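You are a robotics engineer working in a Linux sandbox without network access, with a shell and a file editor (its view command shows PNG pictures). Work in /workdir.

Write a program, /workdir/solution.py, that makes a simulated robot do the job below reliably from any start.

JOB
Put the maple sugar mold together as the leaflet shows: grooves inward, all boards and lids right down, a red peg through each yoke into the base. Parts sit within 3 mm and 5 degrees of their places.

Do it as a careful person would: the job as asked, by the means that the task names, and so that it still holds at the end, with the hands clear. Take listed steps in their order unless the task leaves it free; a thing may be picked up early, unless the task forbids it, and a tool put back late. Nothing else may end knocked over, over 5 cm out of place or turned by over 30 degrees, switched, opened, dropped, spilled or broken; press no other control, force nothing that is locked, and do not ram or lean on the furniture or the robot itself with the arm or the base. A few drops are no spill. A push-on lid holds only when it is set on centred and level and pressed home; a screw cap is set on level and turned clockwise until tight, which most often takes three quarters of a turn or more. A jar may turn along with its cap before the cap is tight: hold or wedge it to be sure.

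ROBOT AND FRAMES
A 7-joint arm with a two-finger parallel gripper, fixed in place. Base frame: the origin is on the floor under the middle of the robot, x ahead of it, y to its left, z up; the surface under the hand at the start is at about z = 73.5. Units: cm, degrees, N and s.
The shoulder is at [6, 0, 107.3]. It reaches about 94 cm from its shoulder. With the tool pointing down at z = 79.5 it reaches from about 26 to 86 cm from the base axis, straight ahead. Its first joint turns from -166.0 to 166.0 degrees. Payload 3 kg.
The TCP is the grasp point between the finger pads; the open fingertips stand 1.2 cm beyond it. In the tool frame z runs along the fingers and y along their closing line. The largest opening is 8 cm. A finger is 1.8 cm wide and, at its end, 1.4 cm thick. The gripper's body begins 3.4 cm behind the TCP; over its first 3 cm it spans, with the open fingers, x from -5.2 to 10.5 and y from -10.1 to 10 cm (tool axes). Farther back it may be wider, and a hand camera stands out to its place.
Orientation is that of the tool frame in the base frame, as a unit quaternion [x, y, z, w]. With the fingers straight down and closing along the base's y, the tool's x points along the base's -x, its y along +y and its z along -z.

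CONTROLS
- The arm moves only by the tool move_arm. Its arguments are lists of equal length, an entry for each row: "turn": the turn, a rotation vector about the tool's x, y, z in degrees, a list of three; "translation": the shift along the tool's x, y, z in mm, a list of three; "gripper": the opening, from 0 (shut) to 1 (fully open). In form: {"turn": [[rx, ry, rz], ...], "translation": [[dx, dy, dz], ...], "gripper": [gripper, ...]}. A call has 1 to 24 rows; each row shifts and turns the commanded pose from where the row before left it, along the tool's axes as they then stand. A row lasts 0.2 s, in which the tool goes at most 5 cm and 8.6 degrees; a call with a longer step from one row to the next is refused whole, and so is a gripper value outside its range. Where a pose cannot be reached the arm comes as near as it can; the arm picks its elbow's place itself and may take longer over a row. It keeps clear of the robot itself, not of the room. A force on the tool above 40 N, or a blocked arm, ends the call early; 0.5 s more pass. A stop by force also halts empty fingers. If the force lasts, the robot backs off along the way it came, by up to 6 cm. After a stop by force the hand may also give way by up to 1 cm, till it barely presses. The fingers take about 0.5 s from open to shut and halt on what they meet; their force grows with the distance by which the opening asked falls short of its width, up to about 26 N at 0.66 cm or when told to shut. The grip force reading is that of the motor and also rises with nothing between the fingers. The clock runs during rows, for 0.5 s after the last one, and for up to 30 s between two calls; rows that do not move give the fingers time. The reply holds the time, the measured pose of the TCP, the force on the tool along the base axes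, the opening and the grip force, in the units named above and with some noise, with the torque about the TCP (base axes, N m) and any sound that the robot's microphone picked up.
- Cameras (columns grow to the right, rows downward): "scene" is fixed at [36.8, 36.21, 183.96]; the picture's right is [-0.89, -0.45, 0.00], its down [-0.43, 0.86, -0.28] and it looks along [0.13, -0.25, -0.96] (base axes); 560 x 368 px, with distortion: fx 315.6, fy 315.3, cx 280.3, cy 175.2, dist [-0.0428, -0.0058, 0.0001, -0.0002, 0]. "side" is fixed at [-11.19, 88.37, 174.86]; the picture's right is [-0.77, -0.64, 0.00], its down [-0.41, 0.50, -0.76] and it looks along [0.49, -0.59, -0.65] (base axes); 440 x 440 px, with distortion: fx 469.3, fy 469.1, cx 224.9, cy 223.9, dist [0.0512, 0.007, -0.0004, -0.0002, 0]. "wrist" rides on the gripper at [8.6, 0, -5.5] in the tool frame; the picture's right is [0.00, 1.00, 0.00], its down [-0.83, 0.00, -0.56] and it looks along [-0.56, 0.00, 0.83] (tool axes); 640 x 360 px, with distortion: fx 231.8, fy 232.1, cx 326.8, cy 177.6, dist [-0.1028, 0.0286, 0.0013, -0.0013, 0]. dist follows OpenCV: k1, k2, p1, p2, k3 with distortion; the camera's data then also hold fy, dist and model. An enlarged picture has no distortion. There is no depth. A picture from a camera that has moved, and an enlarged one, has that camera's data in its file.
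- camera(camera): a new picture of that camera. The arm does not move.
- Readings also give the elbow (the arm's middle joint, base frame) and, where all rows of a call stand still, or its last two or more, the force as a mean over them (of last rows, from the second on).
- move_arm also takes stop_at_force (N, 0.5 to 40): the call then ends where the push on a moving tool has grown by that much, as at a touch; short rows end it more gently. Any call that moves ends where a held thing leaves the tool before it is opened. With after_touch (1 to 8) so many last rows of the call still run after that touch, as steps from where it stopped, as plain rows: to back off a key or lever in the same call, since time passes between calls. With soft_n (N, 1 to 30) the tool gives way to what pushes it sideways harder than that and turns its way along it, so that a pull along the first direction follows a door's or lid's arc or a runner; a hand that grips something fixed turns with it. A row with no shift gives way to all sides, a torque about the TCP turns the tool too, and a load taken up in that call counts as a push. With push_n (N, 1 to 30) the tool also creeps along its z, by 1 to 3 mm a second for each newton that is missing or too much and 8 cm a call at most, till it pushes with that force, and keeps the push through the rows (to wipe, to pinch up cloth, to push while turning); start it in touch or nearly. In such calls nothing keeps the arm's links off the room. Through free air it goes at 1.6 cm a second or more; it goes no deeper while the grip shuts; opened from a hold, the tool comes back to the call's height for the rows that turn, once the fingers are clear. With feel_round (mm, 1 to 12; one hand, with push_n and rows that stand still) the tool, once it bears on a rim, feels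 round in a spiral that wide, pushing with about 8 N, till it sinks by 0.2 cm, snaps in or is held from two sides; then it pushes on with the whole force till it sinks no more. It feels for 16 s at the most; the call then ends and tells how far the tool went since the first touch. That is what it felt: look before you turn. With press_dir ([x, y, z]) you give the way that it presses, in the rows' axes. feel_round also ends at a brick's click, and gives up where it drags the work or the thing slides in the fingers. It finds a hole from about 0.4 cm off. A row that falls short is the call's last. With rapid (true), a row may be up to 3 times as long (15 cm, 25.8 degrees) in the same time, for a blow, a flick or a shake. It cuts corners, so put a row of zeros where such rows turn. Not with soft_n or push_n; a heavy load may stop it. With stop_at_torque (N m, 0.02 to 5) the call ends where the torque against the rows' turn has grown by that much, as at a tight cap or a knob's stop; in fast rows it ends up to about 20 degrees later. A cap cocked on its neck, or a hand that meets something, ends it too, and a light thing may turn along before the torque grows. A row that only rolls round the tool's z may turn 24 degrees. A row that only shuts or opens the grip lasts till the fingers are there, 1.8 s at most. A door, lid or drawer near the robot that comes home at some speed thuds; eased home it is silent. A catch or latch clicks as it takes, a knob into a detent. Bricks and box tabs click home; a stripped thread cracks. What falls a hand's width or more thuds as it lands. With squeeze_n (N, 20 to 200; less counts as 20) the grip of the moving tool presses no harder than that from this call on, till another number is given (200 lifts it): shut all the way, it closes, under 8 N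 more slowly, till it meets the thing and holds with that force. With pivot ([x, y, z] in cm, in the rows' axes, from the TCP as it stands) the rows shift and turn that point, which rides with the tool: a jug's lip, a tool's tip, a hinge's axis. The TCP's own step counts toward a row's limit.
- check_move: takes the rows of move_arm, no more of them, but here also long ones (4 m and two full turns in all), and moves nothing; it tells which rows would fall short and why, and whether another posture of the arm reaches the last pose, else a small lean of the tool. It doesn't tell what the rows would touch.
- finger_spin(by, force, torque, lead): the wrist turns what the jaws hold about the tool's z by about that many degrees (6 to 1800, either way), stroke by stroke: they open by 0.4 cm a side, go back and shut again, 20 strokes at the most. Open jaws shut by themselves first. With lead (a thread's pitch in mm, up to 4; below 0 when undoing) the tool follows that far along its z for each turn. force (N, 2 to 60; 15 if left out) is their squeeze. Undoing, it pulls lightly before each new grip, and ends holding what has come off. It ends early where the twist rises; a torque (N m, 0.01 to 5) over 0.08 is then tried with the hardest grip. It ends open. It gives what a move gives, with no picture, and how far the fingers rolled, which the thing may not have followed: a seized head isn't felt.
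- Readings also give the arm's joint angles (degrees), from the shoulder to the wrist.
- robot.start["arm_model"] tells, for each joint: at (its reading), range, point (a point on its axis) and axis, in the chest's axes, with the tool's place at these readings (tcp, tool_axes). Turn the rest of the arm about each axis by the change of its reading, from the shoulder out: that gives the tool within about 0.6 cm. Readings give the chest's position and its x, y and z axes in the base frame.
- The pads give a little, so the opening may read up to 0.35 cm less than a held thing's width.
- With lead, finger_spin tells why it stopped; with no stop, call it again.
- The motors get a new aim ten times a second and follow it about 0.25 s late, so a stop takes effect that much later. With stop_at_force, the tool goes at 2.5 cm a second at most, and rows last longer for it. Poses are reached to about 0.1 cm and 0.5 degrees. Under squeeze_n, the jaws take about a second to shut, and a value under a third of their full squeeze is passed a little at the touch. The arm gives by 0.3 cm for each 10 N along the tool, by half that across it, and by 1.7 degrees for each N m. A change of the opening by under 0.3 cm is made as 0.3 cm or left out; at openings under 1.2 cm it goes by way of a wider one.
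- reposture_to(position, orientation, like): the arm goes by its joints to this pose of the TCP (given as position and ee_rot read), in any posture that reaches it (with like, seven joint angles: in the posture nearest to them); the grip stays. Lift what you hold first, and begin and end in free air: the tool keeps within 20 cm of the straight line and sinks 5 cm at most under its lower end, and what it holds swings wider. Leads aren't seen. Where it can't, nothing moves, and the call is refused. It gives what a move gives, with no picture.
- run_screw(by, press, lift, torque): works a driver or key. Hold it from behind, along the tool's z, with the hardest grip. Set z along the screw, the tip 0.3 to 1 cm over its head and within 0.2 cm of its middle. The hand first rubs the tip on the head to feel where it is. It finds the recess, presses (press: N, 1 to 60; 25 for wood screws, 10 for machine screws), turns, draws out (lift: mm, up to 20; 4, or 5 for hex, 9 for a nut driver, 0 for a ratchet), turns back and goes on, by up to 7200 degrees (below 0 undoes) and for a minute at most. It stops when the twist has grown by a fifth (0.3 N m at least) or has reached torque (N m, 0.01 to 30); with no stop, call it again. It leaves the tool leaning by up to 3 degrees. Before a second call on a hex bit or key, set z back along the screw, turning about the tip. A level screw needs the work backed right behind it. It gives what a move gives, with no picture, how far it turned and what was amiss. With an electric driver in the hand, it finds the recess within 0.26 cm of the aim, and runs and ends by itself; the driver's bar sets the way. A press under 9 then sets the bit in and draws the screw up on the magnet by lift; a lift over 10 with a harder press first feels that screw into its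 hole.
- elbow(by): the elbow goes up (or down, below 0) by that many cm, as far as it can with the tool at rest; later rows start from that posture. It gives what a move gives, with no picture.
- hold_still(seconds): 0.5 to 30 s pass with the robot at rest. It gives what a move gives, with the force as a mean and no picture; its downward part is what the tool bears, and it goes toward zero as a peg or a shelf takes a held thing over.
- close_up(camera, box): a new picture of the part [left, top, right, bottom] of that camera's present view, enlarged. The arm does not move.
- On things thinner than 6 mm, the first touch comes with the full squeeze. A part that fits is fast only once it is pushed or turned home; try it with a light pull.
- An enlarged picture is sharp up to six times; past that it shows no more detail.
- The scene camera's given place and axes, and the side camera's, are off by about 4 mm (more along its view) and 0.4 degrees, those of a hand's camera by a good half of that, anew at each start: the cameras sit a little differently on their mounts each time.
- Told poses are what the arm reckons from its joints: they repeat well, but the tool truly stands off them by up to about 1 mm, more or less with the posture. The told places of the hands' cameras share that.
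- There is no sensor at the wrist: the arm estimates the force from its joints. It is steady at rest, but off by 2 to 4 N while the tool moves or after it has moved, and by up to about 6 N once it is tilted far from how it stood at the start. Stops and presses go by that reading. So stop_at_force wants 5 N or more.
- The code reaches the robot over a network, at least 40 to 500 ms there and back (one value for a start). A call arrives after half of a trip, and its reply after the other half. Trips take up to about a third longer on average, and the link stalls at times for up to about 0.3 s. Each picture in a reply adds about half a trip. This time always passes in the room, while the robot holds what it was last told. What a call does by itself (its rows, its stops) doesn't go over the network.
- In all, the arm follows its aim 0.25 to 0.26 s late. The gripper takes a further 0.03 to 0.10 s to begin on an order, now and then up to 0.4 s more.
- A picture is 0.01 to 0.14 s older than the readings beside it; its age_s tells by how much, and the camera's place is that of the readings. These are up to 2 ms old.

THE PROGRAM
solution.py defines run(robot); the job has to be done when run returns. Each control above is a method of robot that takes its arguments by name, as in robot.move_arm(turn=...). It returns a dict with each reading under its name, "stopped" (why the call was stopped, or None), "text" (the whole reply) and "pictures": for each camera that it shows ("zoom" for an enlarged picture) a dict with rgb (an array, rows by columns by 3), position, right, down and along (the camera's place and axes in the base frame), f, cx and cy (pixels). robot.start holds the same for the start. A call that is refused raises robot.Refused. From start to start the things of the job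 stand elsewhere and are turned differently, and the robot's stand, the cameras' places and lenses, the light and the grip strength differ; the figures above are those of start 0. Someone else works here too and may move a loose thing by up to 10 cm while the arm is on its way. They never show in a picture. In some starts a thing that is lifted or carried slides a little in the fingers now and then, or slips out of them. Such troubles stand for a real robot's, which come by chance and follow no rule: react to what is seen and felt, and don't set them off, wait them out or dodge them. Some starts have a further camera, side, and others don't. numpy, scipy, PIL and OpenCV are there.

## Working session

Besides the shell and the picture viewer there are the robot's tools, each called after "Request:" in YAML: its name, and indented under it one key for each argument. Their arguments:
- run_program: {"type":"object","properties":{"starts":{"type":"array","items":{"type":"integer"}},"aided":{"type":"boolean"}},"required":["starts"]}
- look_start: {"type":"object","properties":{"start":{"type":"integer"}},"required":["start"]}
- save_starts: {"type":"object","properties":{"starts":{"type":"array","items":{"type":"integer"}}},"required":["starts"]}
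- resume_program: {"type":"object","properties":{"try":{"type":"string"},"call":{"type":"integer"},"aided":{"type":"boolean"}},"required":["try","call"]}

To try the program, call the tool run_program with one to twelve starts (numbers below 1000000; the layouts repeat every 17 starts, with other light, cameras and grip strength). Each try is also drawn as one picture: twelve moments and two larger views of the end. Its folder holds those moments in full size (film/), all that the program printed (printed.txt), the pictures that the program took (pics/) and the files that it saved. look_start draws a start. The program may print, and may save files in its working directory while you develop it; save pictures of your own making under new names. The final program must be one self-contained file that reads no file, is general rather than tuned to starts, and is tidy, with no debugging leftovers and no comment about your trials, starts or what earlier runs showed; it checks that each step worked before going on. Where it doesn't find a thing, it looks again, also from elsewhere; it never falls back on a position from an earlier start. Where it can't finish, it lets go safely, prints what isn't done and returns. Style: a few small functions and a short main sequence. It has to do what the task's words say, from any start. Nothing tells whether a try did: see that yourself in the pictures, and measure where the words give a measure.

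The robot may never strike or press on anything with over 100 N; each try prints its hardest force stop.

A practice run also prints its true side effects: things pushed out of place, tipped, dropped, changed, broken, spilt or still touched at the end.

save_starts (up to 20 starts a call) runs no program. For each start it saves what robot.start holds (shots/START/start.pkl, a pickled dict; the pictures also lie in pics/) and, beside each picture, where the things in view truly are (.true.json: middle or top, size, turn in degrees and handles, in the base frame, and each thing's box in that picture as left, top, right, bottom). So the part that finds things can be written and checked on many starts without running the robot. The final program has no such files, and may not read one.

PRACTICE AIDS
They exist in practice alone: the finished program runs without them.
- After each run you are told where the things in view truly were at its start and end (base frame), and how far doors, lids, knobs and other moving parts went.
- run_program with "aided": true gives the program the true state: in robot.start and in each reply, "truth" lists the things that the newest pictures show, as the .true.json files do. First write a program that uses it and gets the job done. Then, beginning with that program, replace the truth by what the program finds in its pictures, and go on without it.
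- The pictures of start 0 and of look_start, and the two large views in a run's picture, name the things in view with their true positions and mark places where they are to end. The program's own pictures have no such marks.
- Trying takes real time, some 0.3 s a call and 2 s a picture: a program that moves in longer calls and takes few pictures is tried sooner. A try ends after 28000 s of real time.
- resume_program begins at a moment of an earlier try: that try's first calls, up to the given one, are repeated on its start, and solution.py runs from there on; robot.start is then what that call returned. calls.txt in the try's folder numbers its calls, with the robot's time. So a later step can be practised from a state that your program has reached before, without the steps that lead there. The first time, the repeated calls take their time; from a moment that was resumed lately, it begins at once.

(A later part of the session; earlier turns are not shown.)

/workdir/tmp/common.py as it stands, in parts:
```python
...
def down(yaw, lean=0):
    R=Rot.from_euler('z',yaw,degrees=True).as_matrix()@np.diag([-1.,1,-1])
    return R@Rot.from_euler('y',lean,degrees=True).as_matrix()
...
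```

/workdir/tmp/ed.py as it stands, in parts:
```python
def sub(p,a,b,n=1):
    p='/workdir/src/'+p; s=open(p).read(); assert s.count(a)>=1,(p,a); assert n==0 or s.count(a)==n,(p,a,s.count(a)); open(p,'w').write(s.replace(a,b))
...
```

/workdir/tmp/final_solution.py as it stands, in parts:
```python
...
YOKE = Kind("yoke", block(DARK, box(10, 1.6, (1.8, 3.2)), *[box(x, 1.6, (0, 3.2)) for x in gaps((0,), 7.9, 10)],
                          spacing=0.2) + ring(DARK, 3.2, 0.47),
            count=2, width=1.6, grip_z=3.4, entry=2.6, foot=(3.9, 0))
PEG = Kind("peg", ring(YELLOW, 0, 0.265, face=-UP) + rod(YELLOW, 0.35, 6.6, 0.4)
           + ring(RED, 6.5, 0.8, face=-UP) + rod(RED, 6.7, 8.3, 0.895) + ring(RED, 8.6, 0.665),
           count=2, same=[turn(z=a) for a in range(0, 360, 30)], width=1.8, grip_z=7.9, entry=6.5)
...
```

```bash
cd /workdir; cat tmp/ed.py; cat tmp/final.py; wc -l solution.py; sed -n 540,760p src/p8_job.py
```

```text
def sub(p,a,b,n=1):
    p='/workdir/src/'+p; s=open(p).read(); assert s.count(a)>=1,(p,a); assert n==0 or s.count(a)==n,(p,a,s.count(a)); open(p,'w').write(s.replace(a,b))
def between(p,a,b,new):
    p='/workdir/src/'+p; s=open(p).read(); i=s.index(a); j=s.index(b,i+1) if b else len(s); open(p,'w').write(s[:i]+new+s[j:])
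import glob,re
s=''.join(open(f).read() for f in sorted(glob.glob('/workdir/src/p[1-8]*.py'))).rstrip('\n')+'\n\n'+open('/workdir/tmp/main_final.py').read()
s=s.replace('; self.reply = reply','')
s=re.sub(r'^ *(if .*: |for .*: )?(LOG|SNAP|DRAW|INJECT)\(.*\n','',s,flags=re.M)
s=re.sub(r'\n{3,}(# -----)',r'\n\n\n\1',s)
s=re.sub(r'([^\n])\n\n(# -----)',r'\1\n\n\n\2',s)
assert not re.search(r'LOG|SNAP|DRAW|INJECT|\.reply',s)
open('/workdir/tmp/final_solution.py','w').write(s)
compile(s,'x','exec'); print(s.count('\n'),'lines; longest',max(map(len,s.split('\n'))))
1775 solution.py
        x = nominal[0, 3]

        def follow(index, y, z):
            return apply(inv(base.pose) @ base.parts[index].pose @ inv(BASE.seats[index][1]), (x, y, z))

        middle, angle = (x, 0), 0
        if kind is PEG:
            middle = follow(seat - 2, 0, 7.8)
        elif kind is not SIDE:
            right, left = follow(0, -2.9, 7.2), follow(1, 2.9, 7.2)
            middle, angle = (right + left) / 2, heading(left - right) - 90
        if kind is LID:
            middle[0], angle = (follow(seat - 9, 0, 7.2) + follow(seat - 8, 0, 7.2))[0] / 2, angle / 2
        return base.pose @ shift(*middle[:2]) @ turn(z=angle) @ shift(-x) @ nominal

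    def lead_in(self, target, marks, end):
        """Dip the thin end of a side board into its slot, bring it to the outer corner, and lower the rest."""
        arm = self.arm

        def tool(along, across, height, pitch):
            tip = target @ shift(end * (14 + along), across, height)
            return tip @ turn(y=end * pitch) @ shift(-end * 14) @ inv(arm.load.pose)

        arm.approach(tool(-0.45, 0.2, 1.6, 13))
        arm.settle(tool(-0.45, 0.2, 1.0, 13), marks, 0.08)
        arm.move(raised(arm.pose, -0.7), 0.1, stop_at_force=6)
        for along, pitch in ((-0.3, 13), (-0.1, 6), (0.08, 2.8), (0.08, 0)):
            if not arm.stopped:
                arm.move(tool(along, -0.1, 0.25, pitch), 0.3, stop_at_force=8)
                LOG('slid', (apply(inv(target) @ arm.pose, marks) * 10).round(1).tolist(), arm.reply['wrist_force'])

    def lower_into(self, target, seat, end):
        """Lower the held part into its seat. True if it went right down."""
        arm, load, kind = self.arm, self.arm.load, self.arm.load.kind
        marks = apply(load.pose, np.outer((1, -1), (*kind.foot, 0)))
        above = raised(target, kind.entry + 0.15) @ inv(load.pose)
        if kind is SIDE:
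            self.lead_in(target, marks, end)
        else:
            arm.approach(raised(above, 0.6))
            arm.settle(above, marks, 0.035)
            arm.move(raised(arm.pose, -1.2 if kind is PEG else -0.5), 0.1, stop_at_force=6)
        LOG('enter', (apply(inv(target) @ arm.pose, marks) * 10).round(1).tolist(), arm.reply['wrist_force'])
        if kind is PEG and not arm.stopped:
            hole = (self.scene.base.pose @ BASE.seats[seat][1])[:3, 3]
            over_hole = shift(*hole - target[:3, 3] + 1.3 * UP) @ target @ inv(load.pose)
            if arm.move(over_hole, 0.3, stop_at_force=7):
                arm.settle(over_hole, marks, 0.05)
        if not arm.stopped:
            arm.move(raised(arm.pose, -0.45 - self.gap(target)), 0.2, stop_at_force=7)
        if self.press_home(target):
            return True
        arm.move(raised(arm.pose, above[2, 3] + 0.6 - arm.pose[2, 3]), 0.5)
        return False

    def gap(self, target):
        """How far the held part is above this pose."""
        return (self.arm.pose @ self.arm.load.pose - target)[2, 3]

    def press_home(self, target):
        """Press on a yoke, or feel round with a peg, that has stopped short. True if the part is down.

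        A yoke is down once a finger meets the cross board beside it; the finger is then eased off, so it can open.
        """
        arm, kind = self.arm, self.arm.load.kind
        allowed = 0.6 if kind is YOKE else 0.33
        for options in {YOKE: [{}], PEG: [dict(feel_round=3)] * 2}.get(kind, []):
            if self.gap(target) > allowed:
                arm.follow([], rest=4, **options, **arm.pressing)
        LOG('gap', self.gap(target), 'tcp', arm.pose[2, 3], 'target', target[2, 3], 'hold', six_of(DOWN @ arm.load.pose), arm.reply['wrist_force'], arm.reply['wrist_torque'])
        if self.gap(target) > allowed:
            return False
        if kind is YOKE:
            arm.move(raised(arm.pose, 0.55 - self.gap(target)))
            LOG('eased', self.gap(target))
        return True

    def release(self, seat):
        """Let go of a part in its seat and see that it stays there."""
        arm, base, held = self.arm, self.scene.base, Thing(self.arm.load.kind, self.arm.load.pose)
        base.parts[seat] = Thing(held.kind, self.seat_pose(seat))
        self.let_go(1.0)
        views = [arm.look(apply(base.pose, base.whole.corners))]
        if self.scene.confirm(base, views, NUDGED, [seat]) <= SEEN or not self.scene.sits_right(seat, views):
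            arm.set_opening(0)
            if abs(arm.opening - held.kind.width) < 0.3:
                arm.load = held
                del base.parts[seat]
            raise Trouble(f"the {held.kind.name} does not sit right")

    def insert(self, seats):
        """Set the held part into one of these seats."""
        arm, scene, kind = self.arm, self.scene, self.arm.load.kind
        for attempt in range(6 if kind is BASE.seats[seats[0]][0] else 0):
            ways = list(ways_in(scene, arm.load, inv(arm.load.pose), seats))
            if not ways:
                break
            _, seat, same = min(ways)
            LOG('=== insert', seat, arm.reply['clock'])
            lookout = raised(scene.base.pose @ BASE.seats[seat][1], kind.entry + 4) @ same @ inv(arm.load.pose)
            self.go(raised(lookout, 7) @ shift(5) if kind is SIDE else lookout)
            slid = self.measure_hold()
            if slid is None or slid > 1.5:
                continue
            self.measure_mold(kind)
            end = (-1) ** attempt * (1 if inv(arm.load.pose)[0, 3] > 0 else -1)
            jitter = shift(*RANDOM.normal(size=2) * 0.03 * attempt)
            if self.lower_into(self.seat_pose(seat) @ same @ jitter, seat, end):
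                return self.release(seat)
        self.put_aside()
        raise Trouble(f"the {kind.name} does not go in")

    def drag(self, part, tool, steps):
        """Press the shut fingers lightly on a part and pull it along."""
        arm = self.arm
        LOG('=== drag', part.kind.name, six_of(part.pose), apply(steps[-1], part.middle) - part.middle, six_of(steps[-1])[5], np.array(posture(tool)))
        self.scene.failed.append(tool)
        arm.gripper = 0.0
        self.go(raised(tool, 2.5))
        if not arm.move(raised(tool, -1.2), 0.2, stop_at_force=6):
            LOG('touch', (arm.pose - tool)[2, 3], arm.reply['wrist_force'])
            arm.follow([], rest=4, **arm.pressing)
            LOG('press', (arm.pose - tool)[2, 3], arm.reply['wrist_force'])
            arm.follow([at @ arm.pose for at in steps[1:]], stop_at_force=18, **arm.pressing)
            LOG('dragged', (arm.pose - tool)[:3, 3], arm.reply['wrist_force'])
        arm.move(raised(arm.pose, 4))
        self.scene.remove(part)

    def push(self, part, path):
        """With the shut fingers, push the foot of a leaning side board up to the base."""
        arm = self.arm
        LOG('=== push', six_of(part.pose), np.array(posture(path[0])), np.array(posture(path[-1])))
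        arm.gripper = 0.0
        self.go(raised(path[0], 8))
        self.locate(part, TUMBLED / 3, TUMBLED / 2)
        if not (push := best_push(self.scene, part)):
            raise Trouble("the side board does not lean on the base")
        _, path, part.pose = push
        arm.approach(raised(path[0], 3))
        if arm.move(path[0], 0.5, stop_at_force=8):
            arm.follow(path[1:], stop_at_force=10)
            LOG('pushed', six_of(inv(path[-1]) @ arm.pose), arm.reply['wrist_force'])
        arm.move(backed(arm.pose, 6), 0.5)

    def fetch(self, seats):
        """Pick up a part for one of these seats; one that has fallen may have to be turned or pulled clear first."""
        scene, kind = self.scene, BASE.seats[seats[0]][0]
        spare = scene.spare(kind)
        for part in spare:
            if push := best_push(scene, part):
                return self.push(part, push[1])
        loose = [part for part in spare if part in scene.things]
        for parts in ([part for part in loose if not part.upright], loose, spare):
            cost, pick = best_pick(scene, parts, seats)
            awkward = [part for part in parts if cost > 4 and not (pick and part.upright)]
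            if turning := best_turn(scene, awkward, seats, 0 if pick else 2):
                self.pick(*turning[0])
                return self.set_down(*turning[1]) or self.put_aside()
            if pick:
                return self.pick(*pick)
        for part in spare:
            if drag := best_drag(scene, part, seats):
                self.drag(part, *drag)
                raise Trouble(f"the {kind.name} had to be pulled clear")
        raise Trouble(f"no {kind.name} can be got at")

    def do_step(self, seats):
        """Fill these seats, which all take the same kind of part."""
        for _ in range(2 * len(seats) + 8):
            if seats := [seat for seat in seats if seat not in self.scene.base.parts]:
                (self.insert if self.arm.load else self.fetch)(seats)

    def back_off(self):
        """Get the hand up from among the things."""
        if self.arm.pose[2, 3] < TRAVEL_LEVEL + 5:
            self.arm.move(raised(self.arm.pose, 5) if self.arm.load else backed(self.arm.pose, 5), 1)

    def leave(self):
        """Set down what is held and take the hand up and away."""
        self.back_off()
        if self.arm.load:
            self.put_aside()
        self.go(posed(SHOULDER + (50, 0, 5), 0, 0, 0))

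    def report(self):
        """Print what is not done."""
        empty = [kind.name for seat, (kind, _) in enumerate(BASE.seats) if seat not in self.scene.base.parts]
        faults = [f"a {name} is not in" for name in empty] \
            + [f"a {BASE.seats[seat][0].name} may not sit right" for seat in self.doubts]
        print(f"Not done: {', '.join(faults)}." if faults else "The mold is put together.")
```

```bash
cd /workdir/tmp && python3 - <<'E'
from ed import *
sub('p8_job.py','{YOKE: [{}], PEG: [dict(feel_round=3)] * 2}','{YOKE: [{}, dict(feel_round=2)], PEG: [dict(feel_round=3)] * 2}')
sub('p8_job.py','"""Press on a yoke, or feel round with a peg, that has stopped short. True if the part is down.','"""Press on a yoke or peg that has stopped short, and feel round for its seat. True if the part is down.')
E
python3 final.py && python3 lint.py && cp final_solution.py ../solution.py && rm -rf src_067 && cp -r ../src src_067 && grep -n "def press_home" -A 16 ../solution.py; cat sum.sh; ls ../runs | tail -5
```

```text
1775 lines; longest 120
unused def run
over120 0
1638:    def press_home(self, target):
1639-        """Press on a yoke or peg that has stopped short, and feel round for its seat. True if the part is down.
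1640-
1641-        A yoke is down once a finger meets the cross board beside it; the finger is then eased off, so it can open.
1642-        """
1643-        arm, kind = self.arm, self.arm.load.kind
1644-        allowed = 0.6 if kind is YOKE else 0.33
1645-        for options in {YOKE: [{}, dict(feel_round=2)], PEG: [dict(feel_round=3)] * 2}.get(kind, []):
1646-            if self.gap(target) > allowed:
1647-                arm.follow([], rest=4, **options, **arm.pressing)
1648-        if self.gap(target) > allowed:
1649-            return False
1650-        if kind is YOKE:
1651-            arm.move(raised(arm.pose, 0.55 - self.gap(target)))
1652-        return True
1653-
1654-    def release(self, seat):
#!/bin/bash
# usage: sum.sh RUN : notable events per start
for d in /workdir/runs/$1_*; do echo "== ${d##*_}"; awk '/^=== pick/{k=$3} /^=== insert/{n=$3} /^gap/{ if ($2>(k=="yoke"?0.6:0.33)) printf "gap %s%s %s; ", k, n, $2} /^TROUBLE/{printf "\n  %s\n", $0} /^seek/{printf "seek %s %s; ", $2, $0 ~ /board/ ? $4 : $3} /^=== (set down|push|drag)/{printf "%s; ", $2} /^miss/{printf "miss; "} /^route/{if ($2>=1) printf "badroute %s; ", $2} END{print ""}' $d/log.txt; done
063_start367
063_start368
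064_start363
065_start363
066_start363
```

Request:
run_program:
  starts: [369,370,371,372,373,374]

```text
start 369: the program ran to its end; ended at 855 s after 507 calls; force stops 0; side effects: none; picture: runs/067_start369/film.png
truly, at the start (base frame, cm): sugar mold base middle [57.4, 7.6, 74.7], turned -94.0 degrees; grooved side board middle [70.4, 42.3, 76.9], turned -96.0 degrees; grooved side board middle [65.0, 42.9, 76.9], turned 84.0 degrees; cross board middle [49.4, 48.8, 76.5], turned -66.0 degrees; cross board middle [51.1, 45.0, 76.5], turned -66.0 degrees; cross board middle [52.8, 41.2, 76.5], turned -66.0 degrees; cross board middle [54.5, 37.3, 76.5], turned -66.0 degrees; cross board middle [56.2, 33.5, 76.5], turned -66.0 degrees; dark yoke middle [44.8, -2.1, 75.1], turned -146.0 degrees; red peg middle [47.1, -33.4, 78.4], turned -123.0 degrees; dark yoke middle [48.1, -25.5, 75.1], turned -59.0 degrees; red peg middle [51.3, -36.1, 78.4], turned -123.0 degrees; press lid middle [53.2, -14.4, 75.3], turned -67.0 degrees; press lid middle [60.1, -23.6, 75.3], turned 173.0 degrees; press lid middle [70.4, -9.3, 75.3], turned -91.0 degrees; press lid middle [71.1, -20.4, 75.3], turned -113.0 degrees
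truly, at the end (base frame, cm): sugar mold base middle [57.3, 7.6, 74.7], turned -94.0 degrees; grooved side board middle [60.5, 7.4, 77.9], turned -94.0 degrees; grooved side board middle [54.2, 7.9, 77.9], turned 85.0 degrees; cross board middle [58.2, 18.0, 78.3], turned -94.0 degrees; cross board middle [57.8, 12.9, 78.3], turned -94.0 degrees; cross board middle [57.4, 7.7, 78.3], turned -94.0 degrees; cross board middle [57.0, 2.5, 78.3], turned -94.0 degrees; cross board middle [56.6, -2.7, 78.3], turned -94.0 degrees; dark yoke middle [58.2, 20.0, 79.7], turned -94.0 degrees; red peg middle [58.3, 19.9, 79.1], turned -35.0 degrees; dark yoke middle [56.4, -4.8, 79.7], turned -94.0 degrees; red peg middle [56.3, -4.7, 79.1], turned -65.0 degrees; press lid middle [57.2, 5.1, 81.7], turned -94.0 degrees; press lid middle [58.0, 15.4, 81.7], turned -94.0 degrees; press lid middle [56.7, -0.2, 81.7], turned -94.0 degrees; press lid middle [57.6, 10.3, 81.7], turned -94.0 degrees
The mold is put together.

start 370: the program ran to its end; ended at 1152 s after 550 calls; force stops 0; side effects: none; picture: runs/067_start370/film.png
truly, at the start (base frame, cm): sugar mold base middle [62.5, 6.5, 74.7], turned 24.0 degrees; grooved side board middle [70.9, 42.1, 76.9], turned -87.0 degrees; grooved side board middle [65.5, 41.8, 76.9], turned 93.0 degrees; cross board middle [51.7, 54.1, 76.5], turned -88.0 degrees; cross board middle [51.8, 49.9, 76.5], turned -88.0 degrees; cross board middle [52.0, 45.8, 76.5], turned -88.0 degrees; cross board middle [52.1, 41.6, 76.5], turned -88.0 degrees; cross board middle [52.2, 37.4, 76.5], turned -88.0 degrees; dark yoke middle [51.9, -10.3, 75.1], turned 95.0 degrees; red peg middle [56.9, -26.2,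 78.4], turned -91.0 degrees; dark yoke middle [48.9, -19.1, 75.1], turned -111.0 degrees; red peg middle [61.9, -26.3, 78.4], turned -91.0 degrees; press lid middle [68.1, -9.9, 75.3], turned -100.0 degrees; press lid middle [62.9, -18.6, 75.3], turned 62.0 degrees; press lid middle [76.3, -11.0, 75.3], turned -90.0 degrees; press lid middle [73.2, -23.2, 75.3], turned -81.0 degrees
truly, at the end (base frame, cm): sugar mold base middle [62.4, 6.5, 74.7], turned 24.0 degrees; grooved side board middle [63.8, 3.6, 77.9], turned -156.0 degrees; grooved side board middle [61.1, 9.3, 77.9], turned 24.0 degrees; cross board middle [62.5, 6.5, 78.3], turned -155.0 degrees; cross board middle [52.9, 2.3, 78.3], turned -156.0 degrees; cross board middle [57.8, 4.4, 78.3], turned 25.0 degrees; cross board middle [67.2, 8.7, 78.3], turned 25.0 degrees; cross board middle [71.9, 10.8, 78.3], turned 24.0 degrees; dark yoke middle [51.1, 1.3, 79.7], turned -155.0 degrees; red peg middle [73.7, 11.4, 79.1], turned -36.0 degrees; dark yoke middle [73.7, 11.4, 79.7], turned 25.0 degrees; red peg middle [51.1, 1.4, 79.1], turned -36.0 degrees; press lid middle [60.2, 5.5, 81.7], turned -156.0 degrees; press lid middle [55.3, 3.4, 81.7], turned 25.0 degrees; press lid middle [65.0, 7.5, 81.7], turned 25.0 degrees; press lid middle [69.6, 9.7, 81.7], turned 24.0 degrees
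Looking again, because the lid fell out of the fingers.
The mold is put together.

start 371: the program ran to its end; ended at 985 s after 570 calls; force stops 0; side effects: none; picture: runs/067_start371/film.png
truly, at the start (base frame, cm): sugar mold base middle [66.0, 12.5, 74.7], turned -84.0 degrees; grooved side board middle [71.1, 48.7, 76.9], turned -98.0 degrees; grooved side board middle [65.7, 49.4, 76.9], turned 82.0 degrees; cross board middle [54.1, 52.7, 76.5], turned -100.0 degrees; cross board middle [53.3, 48.5, 76.5], turned -100.0 degrees; cross board middle [52.6, 44.4, 76.5], turned -100.0 degrees; cross board middle [51.8, 40.3, 76.5], turned -100.0 degrees; cross board middle [51.1, 36.1, 76.5], turned -100.0 degrees; dark yoke middle [49.5, -0.2, 75.1], turned 0.0 degrees; red peg middle [54.3, -30.5, 78.4], turned -118.0 degrees; dark yoke middle [51.7, -13.3, 75.1], turned -71.0 degrees; red peg middle [58.7, -32.9, 78.4], turned -118.0 degrees; press lid middle [61.9, -9.8, 75.3], turned -75.0 degrees; press lid middle [67.9, -25.2, 75.3], turned -92.0 degrees; press lid middle [72.4, -10.0, 75.3], turned 104.0 degrees; press lid middle [77.1, -20.8, 75.3], turned -80.0 degrees
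truly, at the end (base frame, cm): sugar mold base middle [66.1, 12.4, 74.7], turned -84.0 degrees; grooved side board middle [69.2, 12.7, 77.9], turned -85.0 degrees; grooved side board middle [62.9, 12.1, 77.9], turned 96.0 degrees; cross board middle [67.1, 2.1, 78.3], turned 95.0 degrees; cross board middle [66.7, 7.2, 78.3], turned 96.0 degrees; cross board middle [66.2, 12.4, 78.3], turned 95.0 degrees; cross board middle [65.7, 17.6, 78.3], turned 96.0 degrees; cross board middle [65.2, 22.8, 78.3], turned 96.0 degrees; dark yoke middle [64.9, 24.7, 79.7], turned -84.0 degrees; red peg middle [64.9, 24.6, 79.1], turned -24.0 degrees; dark yoke middle [67.3, 0.0, 79.7], turned -84.0 degrees; red peg middle [67.3, 0.0, 79.1], turned -54.0 degrees; press lid middle [66.4, 9.7, 81.7], turned -84.0 degrees; press lid middle [65.4, 20.1, 81.7], turned -84.0 degrees; press lid middle [65.9, 14.9, 81.7], turned 95.0 degrees; press lid middle [66.8, 4.6, 81.7], turned -85.0 degrees
Looking again, because the lid fell out of the fingers.
The mold is put together.

start 372: the program ran to its end; ended at 1353 s after 613 calls; force stops 0; side effects: none; picture: runs/067_start372/film.png
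truly, at the start (base frame, cm): sugar mold base middle [56.9, 15.7, 74.7], turned 8.0 degrees; grooved side board middle [72.5, 45.9, 76.9], turned -91.0 degrees; grooved side board middle [67.1, 45.9, 76.9], turned 89.0 degrees; cross board middle [54.3, 47.0, 76.5], turned -125.0 degrees; cross board middle [51.9, 43.6, 76.5], turned -125.0 degrees; cross board middle [49.4, 40.1, 76.5], turned -125.0 degrees; cross board middle [47.0, 36.7, 76.5], turned -125.0 degrees; cross board middle [44.6, 33.3, 76.5], turned -125.0 degrees; dark yoke middle [45.2, -6.2, 75.1], turned 169.0 degrees; red peg middle [60.5, -30.1, 78.4], turned -103.0 degrees; dark yoke middle [43.5, -18.6, 75.1], turned -103.0 degrees; red peg middle [65.3, -31.3, 78.4], turned -103.0 degrees; press lid middle [57.2, -9.7, 75.3], turned -120.0 degrees; press lid middle [61.2, -21.9, 75.3], turned -78.0 degrees; press lid middle [70.6, 0.5, 75.3], turned -74.0 degrees; press lid middle [71.3, -17.2, 75.3], turned -110.0 degrees
truly, at the end (base frame, cm): sugar mold base middle [56.8, 15.7, 74.7], turned 8.0 degrees; grooved side board middle [57.4, 12.5, 77.9], turned -172.0 degrees; grooved side board middle [56.5, 18.8, 77.9], turned 8.0 degrees; cross board middle [51.7, 15.1, 78.3], turned -172.0 degrees; cross board middle [56.9, 15.8, 78.3], turned -171.0 degrees; cross board middle [62.1, 16.5, 78.3], turned -172.0 degrees; cross board middle [67.2, 17.3, 78.3], turned -171.0 degrees; cross board middle [46.6, 14.3, 78.3], turned -172.0 degrees; dark yoke middle [44.6, 13.9, 79.7], turned 8.0 degrees; red peg middle [69.2, 17.4, 79.1], turned -22.0 degrees; dark yoke middle [69.2, 17.4, 79.7], turned 8.0 degrees; red peg middle [44.6, 13.9, 79.1], turned -51.0 degrees; press lid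 middle [64.7, 16.7, 81.7], turned -172.0 degrees; press lid middle [54.4, 15.2, 81.7], turned 8.0 degrees; press lid middle [59.6, 16.0, 81.7], turned 8.0 degrees; press lid middle [49.2, 14.5, 81.7], turned 8.0 degrees
Looking again, because the yoke fell out of the fingers.
Looking again, because the yoke is not where it was.
The mold is put together.

start 373: the program ran to its end; ended at 892 s after 515 calls; force stops 0; side effects: none; picture: runs/067_start373/film.png
truly, at the start (base frame, cm): sugar mold base middle [52.3, 22.1, 74.7], turned 25.0 degrees; grooved side board middle [65.2, 50.1, 76.9], turned -94.0 degrees; grooved side board middle [59.8, 50.5, 76.9], turned 86.0 degrees; cross board middle [46.2, 59.0, 76.5], turned -87.0 degrees; cross board middle [46.5, 54.8, 76.5], turned -87.0 degrees; cross board middle [46.7, 50.7, 76.5], turned -87.0 degrees; cross board middle [47.0, 46.5, 76.5], turned -87.0 degrees; cross board middle [47.2, 42.3, 76.5], turned -87.0 degrees; dark yoke middle [44.9, 0.9, 75.1], turned -32.0 degrees; red peg middle [42.1, -20.9, 78.4], turned -122.0 degrees; dark yoke middle [42.4, -9.9, 75.1], turned 101.0 degrees; red peg middle [46.3, -23.5, 78.4], turned -122.0 degrees; press lid middle [55.3, 1.5, 75.3], turned -79.0 degrees; press lid middle [54.2, -12.2, 75.3], turned -122.0 degrees; press lid middle [65.2, -5.1, 75.3], turned -127.0 degrees; press lid middle [76.3, -16.3, 75.3], turned -81.0 degrees
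truly, at the end (base frame, cm): sugar mold base middle [52.3, 22.0, 74.7], turned 25.0 degrees; grooved side board middle [53.6, 19.1, 77.9], turned -155.0 degrees; grooved side board middle [50.9, 24.9, 77.9], turned 25.0 degrees; cross board middle [56.9, 24.3, 78.3], turned -155.0 degrees; cross board middle [52.2, 22.1, 78.3], turned -156.0 degrees; cross board middle [61.7, 26.5, 78.3], turned -155.0 degrees; cross board middle [42.8, 17.7, 78.3], turned -155.0 degrees; cross board middle [47.5, 19.9, 78.3], turned 24.0 degrees; dark yoke middle [41.0, 16.7, 79.7], turned 25.0 degrees; red peg middle [41.0, 16.7, 79.1], turned -65.0 degrees; dark yoke middle [63.5, 27.2, 79.7], turned -155.0 degrees; red peg middle [63.5, 27.2, 79.1], turned -95.0 degrees; press lid middle [45.2, 18.7, 81.7], turned -155.0 degrees; press lid middle [49.9, 20.9, 81.7], turned -156.0 degrees; press lid middle [59.2, 25.2, 81.7], turned -155.0 degrees; press lid middle [54.6, 23.0, 81.7], turned 25.0 degrees
The mold is put together.

start 374: the program ran to its end; ended at 884 s after 536 calls; force stops 0; side effects: none; picture: runs/067_start374/film.png
truly, at the start (base frame, cm): sugar mold base middle [63.4, 6.3, 74.7], turned 119.0 degrees; grooved side board middle [73.2, 41.0, 76.9], turned -97.0 degrees; grooved side board middle [67.9, 41.7, 76.9], turned 83.0 degrees; cross board middle [54.4, 46.2, 76.5], turned -101.0 degrees; cross board middle [53.5, 42.1, 76.5], turned -101.0 degrees; cross board middle [52.7, 38.0, 76.5], turned -101.0 degrees; cross board middle [51.9, 33.9, 76.5], turned -101.0 degrees; cross board middle [51.1, 29.7, 76.5], turned -101.0 degrees; dark yoke middle [48.7, -14.7, 75.1], turned -63.0 degrees; red peg middle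 [50.5, -33.3, 78.4], turned -119.0 degrees; dark yoke middle [56.1, -24.2, 75.1], turned -49.0 degrees; red peg middle [54.9, -35.7, 78.4], turned -119.0 degrees; press lid middle [67.5, -16.7, 75.3], turned -88.0 degrees; press lid middle [67.4, -28.1, 75.3], turned -91.0 degrees; press lid middle [81.8, -16.8, 75.3], turned -75.0 degrees; press lid middle [79.4, -28.9, 75.3], turned -57.0 degrees
truly, at the end (base frame, cm): sugar mold base middle [63.5, 6.2, 74.7], turned 119.0 degrees; grooved side board middle [66.4, 7.7, 77.9], turned -61.0 degrees; grooved side board middle [60.8, 4.6, 77.9], turned 119.0 degrees; cross board middle [68.8, -2.9, 78.3], turned 119.0 degrees; cross board middle [66.2, 1.7, 78.3], turned 119.0 degrees; cross board middle [63.6, 6.2, 78.3], turned 120.0 degrees; cross board middle [61.1, 10.7, 78.3], turned 120.0 degrees; cross board middle [58.5, 15.3, 78.3], turned -60.0 degrees; dark yoke middle [69.7, -4.6, 79.7], turned -60.0 degrees; red peg middle [57.5, 16.9, 79.1], turned -30.0 degrees; dark yoke middle [57.5, 16.9, 79.7], turned -61.0 degrees; red peg middle [69.7, -4.6, 79.1], turned -61.0 degrees; press lid middle [59.9, 13.0, 81.7], turned -61.0 degrees; press lid middle [64.8, 3.9, 81.7], turned -61.0 degrees; press lid middle [62.3, 8.4, 81.7], turned -61.0 degrees; press lid middle [67.4, -0.7, 81.7], turned -61.0 degrees
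The mold is put together.
```

```bash
cd /workdir; ls runs/067_start372; head -c 600 runs/067_start372/printed.txt
```

```text
calls.txt
film
film.png
pics
printed.txt
solution.py
Looking again, because the yoke fell out of the fingers.
Looking again, because the yoke is not where it was.
The mold is put together.
```

View /workdir/runs/067_start372/film.png

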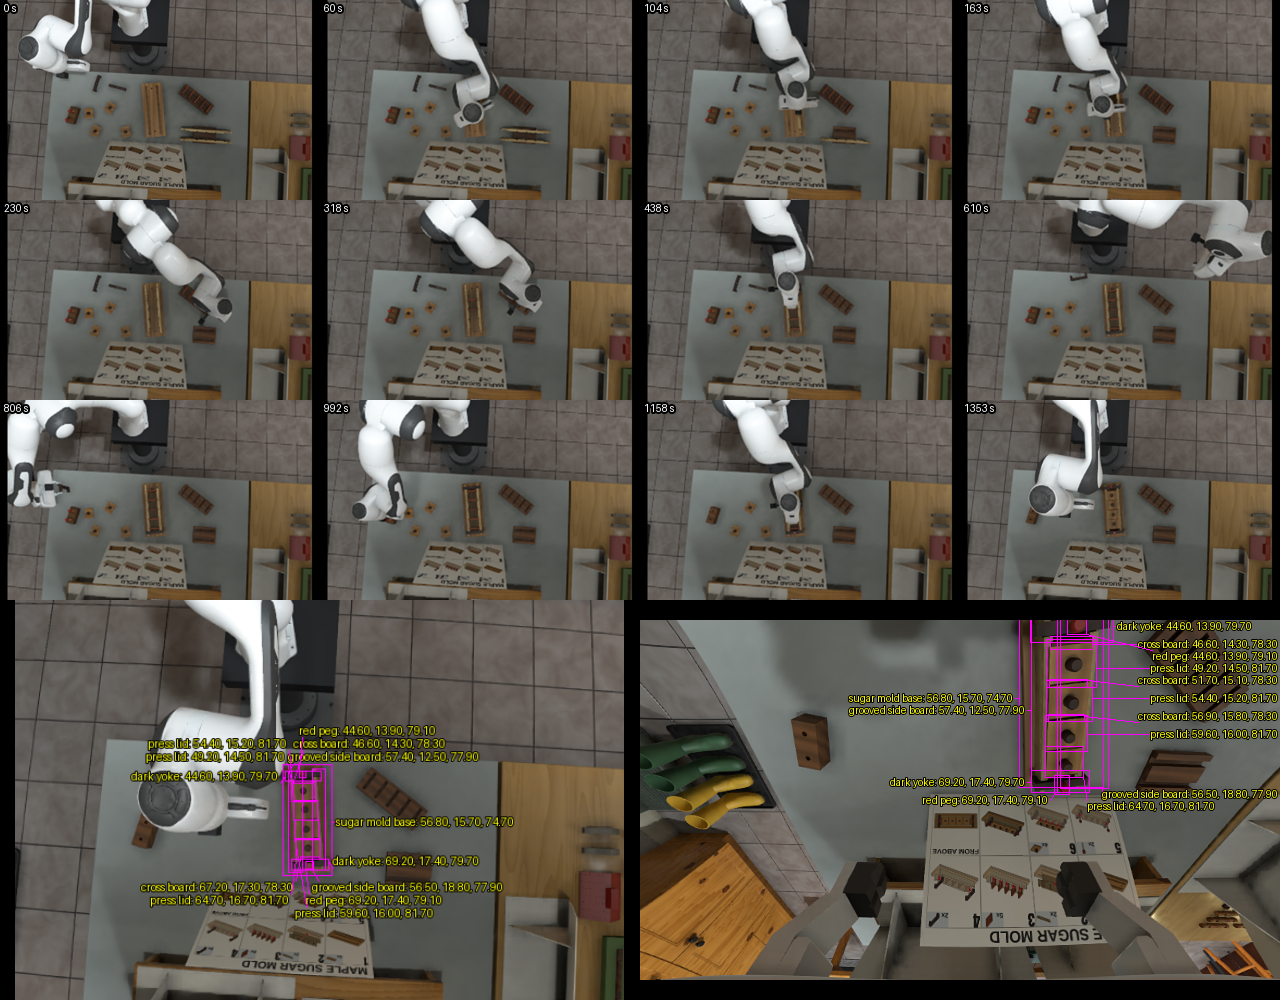

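Request:
run_program:
  starts: [375,376,377,378,379,380]

```text
start 375: the program ran to its end; ended at 1014 s after 557 calls; force stops 0; side effects: none; picture: runs/068_start375/film.png
truly, at the start (base frame, cm): sugar mold base middle [60.7, 9.2, 74.7], turned 22.0 degrees; grooved side board middle [75.6, 39.9, 76.9], turned -78.0 degrees; grooved side board middle [70.3, 38.7, 76.9], turned 102.0 degrees; cross board middle [58.3, 41.2, 76.5], turned -83.0 degrees; cross board middle [58.8, 37.1, 76.5], turned -83.0 degrees; cross board middle [59.2, 32.9, 76.5], turned -83.0 degrees; cross board middle [59.7, 28.7, 76.5], turned -83.0 degrees; cross board middle [60.2, 24.5, 76.5], turned -83.0 degrees; dark yoke middle [55.3, -6.7, 75.1], turned -117.0 degrees; red peg middle [53.8, -26.9, 78.4], turned -68.0 degrees; dark yoke middle [49.3, -18.9, 75.1], turned -85.0 degrees; red peg middle [58.5, -25.0, 78.4], turned -68.0 degrees; press lid middle [68.1, -13.3, 75.3], turned -82.0 degrees; press lid middle [68.2, -22.0, 75.3], turned -90.0 degrees; press lid middle [76.7, -9.2, 75.3], turned -101.0 degrees; press lid middle [79.5, -22.2, 75.3], turned -53.0 degrees
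truly, at the end (base frame, cm): sugar mold base middle [60.6, 9.1, 74.7], turned 22.0 degrees; grooved side board middle [61.9, 6.2, 77.9], turned -158.0 degrees; grooved side board middle [59.3, 12.0, 77.9], turned 22.0 degrees; cross board middle [51.0, 5.0, 78.3], turned 24.0 degrees; cross board middle [55.9, 7.0, 78.3], turned 24.0 degrees; cross board middle [60.7, 9.0, 78.3], turned 24.0 degrees; cross board middle [65.5, 11.0, 78.3], turned 24.0 degrees; cross board middle [70.3, 13.0, 78.3], turned 23.0 degrees; dark yoke middle [72.0, 13.8, 79.7], turned 23.0 degrees; red peg middle [49.1, 4.4, 79.1], turned -46.0 degrees; dark yoke middle [49.1, 4.4, 79.7], turned 24.0 degrees; red peg middle [72.0, 13.8, 79.1], turned -38.0 degrees; press lid middle [58.3, 8.1, 81.7], turned 23.0 degrees; press lid middle [63.1, 10.1, 81.7], turned 23.0 degrees; press lid middle [53.5, 6.1, 81.7], turned 23.0 degrees; press lid middle [67.9, 12.1, 81.7], turned 23.0 degrees
Looking again, because the lid fell out of the fingers.
The mold is put together.

start 376: the program ran to its end; ended at 1037 s after 593 calls; force stops 0; side effects: none; picture: runs/068_start376/film.png
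truly, at the start (base frame, cm): sugar mold base middle [62.2, 18.8, 74.7], turned -159.0 degrees; grooved side board middle [74.4, 55.3, 76.9], turned -69.0 degrees; grooved side board middle [69.3, 53.4, 76.9], turned 111.0 degrees; cross board middle [51.6, 52.1, 76.5], turned -90.0 degrees; cross board middle [51.6, 47.9, 76.5], turned -90.0 degrees; cross board middle [51.6, 43.7, 76.5], turned -90.0 degrees; cross board middle [51.6, 39.5, 76.5], turned -90.0 degrees; cross board middle [51.6, 35.3, 76.5], turned -90.0 degrees; dark yoke middle [49.3, -5.3, 75.1], turned -77.0 degrees; red peg middle [52.2, -24.3, 78.4], turned -60.0 degrees; dark yoke middle [49.6, -12.9, 75.1], turned -119.0 degrees; red peg middle [56.5, -21.7, 78.4], turned -60.0 degrees; press lid middle [69.1, 0.6, 75.3], turned -91.0 degrees; press lid middle [67.7, -7.7, 75.3], turned -115.0 degrees; press lid middle [79.5, -8.5, 75.3], turned -81.0 degrees; press lid middle [74.4, -18.1, 75.3], turned 81.0 degrees
truly, at the end (base frame, cm): sugar mold base middle [61.8, 18.7, 74.7], turned -159.0 degrees; grooved side board middle [62.9, 15.6, 77.9], turned -159.0 degrees; grooved side board middle [60.6, 21.6, 77.9], turned 21.0 degrees; cross board middle [66.7, 20.5, 78.3], turned -159.0 degrees; cross board middle [61.8, 18.6, 78.3], turned -160.0 degrees; cross board middle [52.1, 14.7, 78.3], turned 21.0 degrees; cross board middle [56.9, 16.8, 78.3], turned 20.0 degrees; cross board middle [71.5, 22.4, 78.3], turned 21.0 degrees; dark yoke middle [50.2, 14.0, 79.7], turned 21.0 degrees; red peg middle [50.2, 14.0, 79.1], turned -39.0 degrees; dark yoke middle [73.3, 23.0, 79.7], turned 21.0 degrees; red peg middle [73.4, 23.1, 79.1], turned -46.0 degrees; press lid middle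 [59.3, 17.6, 81.7], turned -159.0 degrees; press lid middle [54.5, 15.8, 81.7], turned -159.0 degrees; press lid middle [64.2, 19.5, 81.7], turned 21.0 degrees; press lid middle [69.1, 21.4, 81.7], turned -159.0 degrees
Looking again, because the peg fell out of the fingers.
The mold is put together.

start 377: the program ran to its end; ended at 1210 s after 572 calls; force stops 0; side effects: none; picture: runs/068_start377/film.png
truly, at the start (base frame, cm): sugar mold base middle [53.9, -26.1, 74.7], turned 126.0 degrees; grooved side board middle [84.5, -16.2, 76.9], turned -137.0 degrees; grooved side board middle [80.7, -12.2, 76.9], turned 43.0 degrees; cross board middle [69.2, 5.3, 76.5], turned -142.0 degrees; cross board middle [65.9, 2.7, 76.5], turned -142.0 degrees; cross board middle [62.6, 0.1, 76.5], turned -142.0 degrees; cross board middle [59.3, -2.5, 76.5], turned -142.0 degrees; cross board middle [56.0, -5.1, 76.5], turned -142.0 degrees; dark yoke middle [29.3, -27.8, 75.1], turned 128.0 degrees; red peg middle [20.4, -44.9, 78.4], turned -116.0 degrees; dark yoke middle [25.0, -36.9, 75.1], turned -146.0 degrees; red peg middle [24.9, -47.0, 78.4], turned -116.0 degrees; press lid middle [38.8, -37.1, 75.3], turned -161.0 degrees; press lid middle [38.5, -51.6, 75.3], turned -130.0 degrees; press lid middle [47.9, -49.8, 75.3], turned -153.0 degrees; press lid middle [50.1, -60.7, 75.3], turned 0.0 degrees
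truly, at the end (base frame, cm): sugar mold base middle [53.8, -26.0, 74.7], turned 126.0 degrees; grooved side board middle [51.2, -27.8, 77.9], turned 126.0 degrees; grooved side board middle [56.4, -24.2, 77.9], turned -54.0 degrees; cross board middle [50.8, -21.8, 78.3], turned 126.0 degrees; cross board middle [53.9, -26.0, 78.3], turned 125.0 degrees; cross board middle [56.9, -30.2, 78.3], turned 125.0 degrees; cross board middle [60.0, -34.4, 78.3], turned 125.0 degrees; cross board middle [47.7, -17.6, 78.3], turned 126.0 degrees; dark yoke middle [46.4, -16.0, 79.7], turned 126.0 degrees; red peg middle [46.4, -16.0, 79.1], turned -105.0 degrees; dark yoke middle [61.1, -36.0, 79.7], turned -54.0 degrees; red peg middle [61.1, -36.0, 79.1], turned -60.0 degrees; press lid middle [49.1, -19.8, 81.7], turned -54.0 degrees; press lid middle [52.4, -24.0, 81.7], turned -54.0 degrees; press lid middle [55.3, -28.2, 81.7], turned -54.0 degrees; press lid middle [58.5, -32.4, 81.7], turned -54.0 degrees
Looking again, because the cross board fell out of the fingers.
The mold is put together.

start 378: the program ran to its end; ended at 1074 s after 566 calls; force stops 0; side effects: none; picture: runs/068_start378/film.png
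truly, at the start (base frame, cm): sugar mold base middle [56.1, 22.1, 74.7], turned 32.0 degrees; grooved side board middle [70.5, 56.6, 76.9], turned -78.0 degrees; grooved side board middle [65.2, 55.5, 76.9], turned 102.0 degrees; cross board middle [54.8, 59.1, 76.5], turned -97.0 degrees; cross board middle [54.3, 54.9, 76.5], turned -97.0 degrees; cross board middle [53.8, 50.7, 76.5], turned -97.0 degrees; cross board middle [53.3, 46.5, 76.5], turned -97.0 degrees; cross board middle [52.8, 42.4, 76.5], turned -97.0 degrees; dark yoke middle [46.3, 3.3, 75.1], turned -107.0 degrees; red peg middle [46.5, -20.6, 78.4], turned -99.0 degrees; dark yoke middle [48.0, -6.6, 75.1], turned -158.0 degrees; red peg middle [51.4, -21.5, 78.4], turned -99.0 degrees; press lid middle [62.4, -2.4, 75.3], turned -102.0 degrees; press lid middle [58.8, -11.5, 75.3], turned -109.0 degrees; press lid middle [71.3, -2.0, 75.3], turned -84.0 degrees; press lid middle [77.1, -11.3, 75.3], turned -117.0 degrees
truly, at the end (base frame, cm): sugar mold base middle [55.9, 21.9, 74.7], turned 32.0 degrees; grooved side board middle [57.5, 19.3, 77.9], turned -148.0 degrees; grooved side board middle [54.2, 24.5, 77.9], turned 32.0 degrees; cross board middle [64.6, 27.5, 78.3], turned -147.0 degrees; cross board middle [60.2, 24.7, 78.3], turned -148.0 degrees; cross board middle [55.8, 21.9, 78.3], turned -147.0 degrees; cross board middle [51.5, 19.2, 78.3], turned -147.0 degrees; cross board middle [47.1, 16.4, 78.3], turned -147.0 degrees; dark yoke middle [45.3, 15.3, 79.7], turned -148.0 degrees; red peg middle [45.3, 15.3, 79.1], turned -59.0 degrees; dark yoke middle [66.3, 28.4, 79.7], turned -148.0 degrees; red peg middle [66.3, 28.5, 79.1], turned -28.0 degrees; press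 lid middle [57.9, 23.2, 81.7], turned -147.0 degrees; press lid middle [62.4, 26.0, 81.7], turned -148.0 degrees; press lid middle [49.3, 17.8, 81.7], turned 32.0 degrees; press lid middle [53.6, 20.4, 81.7], turned -148.0 degrees
Looking again, because the grip on the lid failed.
The mold is put together.

start 379: the program ran to its end; ended at 969 s after 528 calls; force stops 0; side effects: none; picture: runs/068_start379/film.png
truly, at the start (base frame, cm): sugar mold base middle [55.8, -33.0, 74.7], turned -124.0 degrees; grooved side board middle [86.8, -16.6, 76.9], turned -134.0 degrees; grooved side board middle [83.0, -12.8, 76.9], turned 46.0 degrees; cross board middle [66.7, 5.1, 76.5], turned -123.0 degrees; cross board middle [64.4, 1.6, 76.5], turned -123.0 degrees; cross board middle [62.2, -1.9, 76.5], turned -123.0 degrees; cross board middle [59.9, -5.5, 76.5], turned -123.0 degrees; cross board middle [57.6, -9.0, 76.5], turned -123.0 degrees; dark yoke middle [35.2, -32.3, 75.1], turned 159.0 degrees; red peg middle [25.1, -63.7, 78.4], turned -96.0 degrees; dark yoke middle [23.6, -43.2, 75.1], turned -122.0 degrees; red peg middle [30.0, -64.2, 78.4], turned -96.0 degrees; press lid middle [39.7, -47.9, 75.3], turned -128.0 degrees; press lid middle [34.8, -56.3, 75.3], turned -142.0 degrees; press lid middle [46.2, -54.7, 75.3], turned -135.0 degrees; press lid middle [50.8, -69.1, 75.3], turned -143.0 degrees
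truly, at the end (base frame, cm): sugar mold base middle [55.7, -33.1, 74.7], turned -124.0 degrees; grooved side board middle [58.3, -35.0, 77.9], turned -124.0 degrees; grooved side board middle [53.0, -31.4, 77.9], turned 56.0 degrees; cross board middle [61.5, -24.6, 78.3], turned -124.0 degrees; cross board middle [58.6, -28.9, 78.3], turned -124.0 degrees; cross board middle [55.7, -33.2, 78.3], turned -124.0 degrees; cross board middle [52.8, -37.5, 78.3], turned -124.0 degrees; cross board middle [49.9, -41.8, 78.3], turned -124.0 degrees; dark yoke middle [62.5, -22.9, 79.7], turned 57.0 degrees; red peg middle [62.5, -22.9, 79.1], turned -63.0 degrees; dark yoke middle [48.6, -43.5, 79.7], turned -124.0 degrees; red peg middle [48.7, -43.5, 79.1], turned -93.0 degrees; press lid middle [60.0, -26.7, 81.7], turned -124.0 degrees; press lid middle [51.2, -39.6, 81.7], turned -124.0 degrees; press lid middle [57.2, -31.1, 81.7], turned -124.0 degrees; press lid middle [54.2, -35.5, 81.7], turned -124.0 degrees
The mold is put together.

start 380: the program ran to its end; ended at 1171 s after 548 calls; force stops 0; side effects: none; picture: runs/068_start380/film.png
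truly, at the start (base frame, cm): sugar mold base middle [62.1, 11.0, 74.7], turned 16.0 degrees; grooved side board middle [74.9, 43.9, 76.9], turned -95.0 degrees; grooved side board middle [69.5, 44.4, 76.9], turned 85.0 degrees; cross board middle [51.0, 42.1, 76.5], turned -94.0 degrees; cross board middle [50.7, 38.0, 76.5], turned -94.0 degrees; cross board middle [50.4, 33.8, 76.5], turned -94.0 degrees; cross board middle [50.2, 29.6, 76.5], turned -94.0 degrees; cross board middle [49.9, 25.4, 76.5], turned -94.0 degrees; dark yoke middle [49.2, -11.2, 75.1], turned 102.0 degrees; red peg middle [62.5, -33.2, 78.4], turned -72.0 degrees; dark yoke middle [53.2, -19.7, 75.1], turned -95.0 degrees; red peg middle [67.2, -31.6, 78.4], turned -72.0 degrees; press lid middle [63.1, -10.7, 75.3], turned -69.0 degrees; press lid middle [67.1, -22.6, 75.3], turned -97.0 degrees; press lid middle [81.9, -10.7, 75.3], turned -68.0 degrees; press lid middle [79.7, -20.9, 75.3], turned -114.0 degrees
truly, at the end (base frame, cm): sugar mold base middle [61.9, 10.9, 74.7], turned 16.0 degrees; grooved side board middle [62.7, 7.9, 77.9], turned -164.0 degrees; grooved side board middle [61.0, 14.0, 77.9], turned 16.0 degrees; cross board middle [56.8, 9.5, 78.3], turned -164.0 degrees; cross board middle [51.8, 8.1, 78.3], turned 16.0 degrees; cross board middle [61.8, 10.9, 78.3], turned 16.0 degrees; cross board middle [71.8, 13.8, 78.3], turned 16.0 degrees; cross board middle [66.8, 12.4, 78.3], turned 16.0 degrees; dark yoke middle [49.8, 7.6, 79.7], turned -164.0 degrees; red peg middle [49.9, 7.6, 79.1], turned -73.0 degrees; dark yoke middle [73.7, 14.2, 79.7], turned 16.0 degrees; red peg middle [73.7, 14.2, 79.1], turned -43.0 degrees; press lid middle [69.4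, 13.0, 81.7], turned 15.0 degrees; press lid middle [59.3, 10.2, 81.7], turned 15.0 degrees; press lid middle [64.4, 11.6, 81.7], turned 16.0 degrees; press lid middle [54.3, 8.8, 81.7], turned -164.0 degrees
The mold is put together.
```

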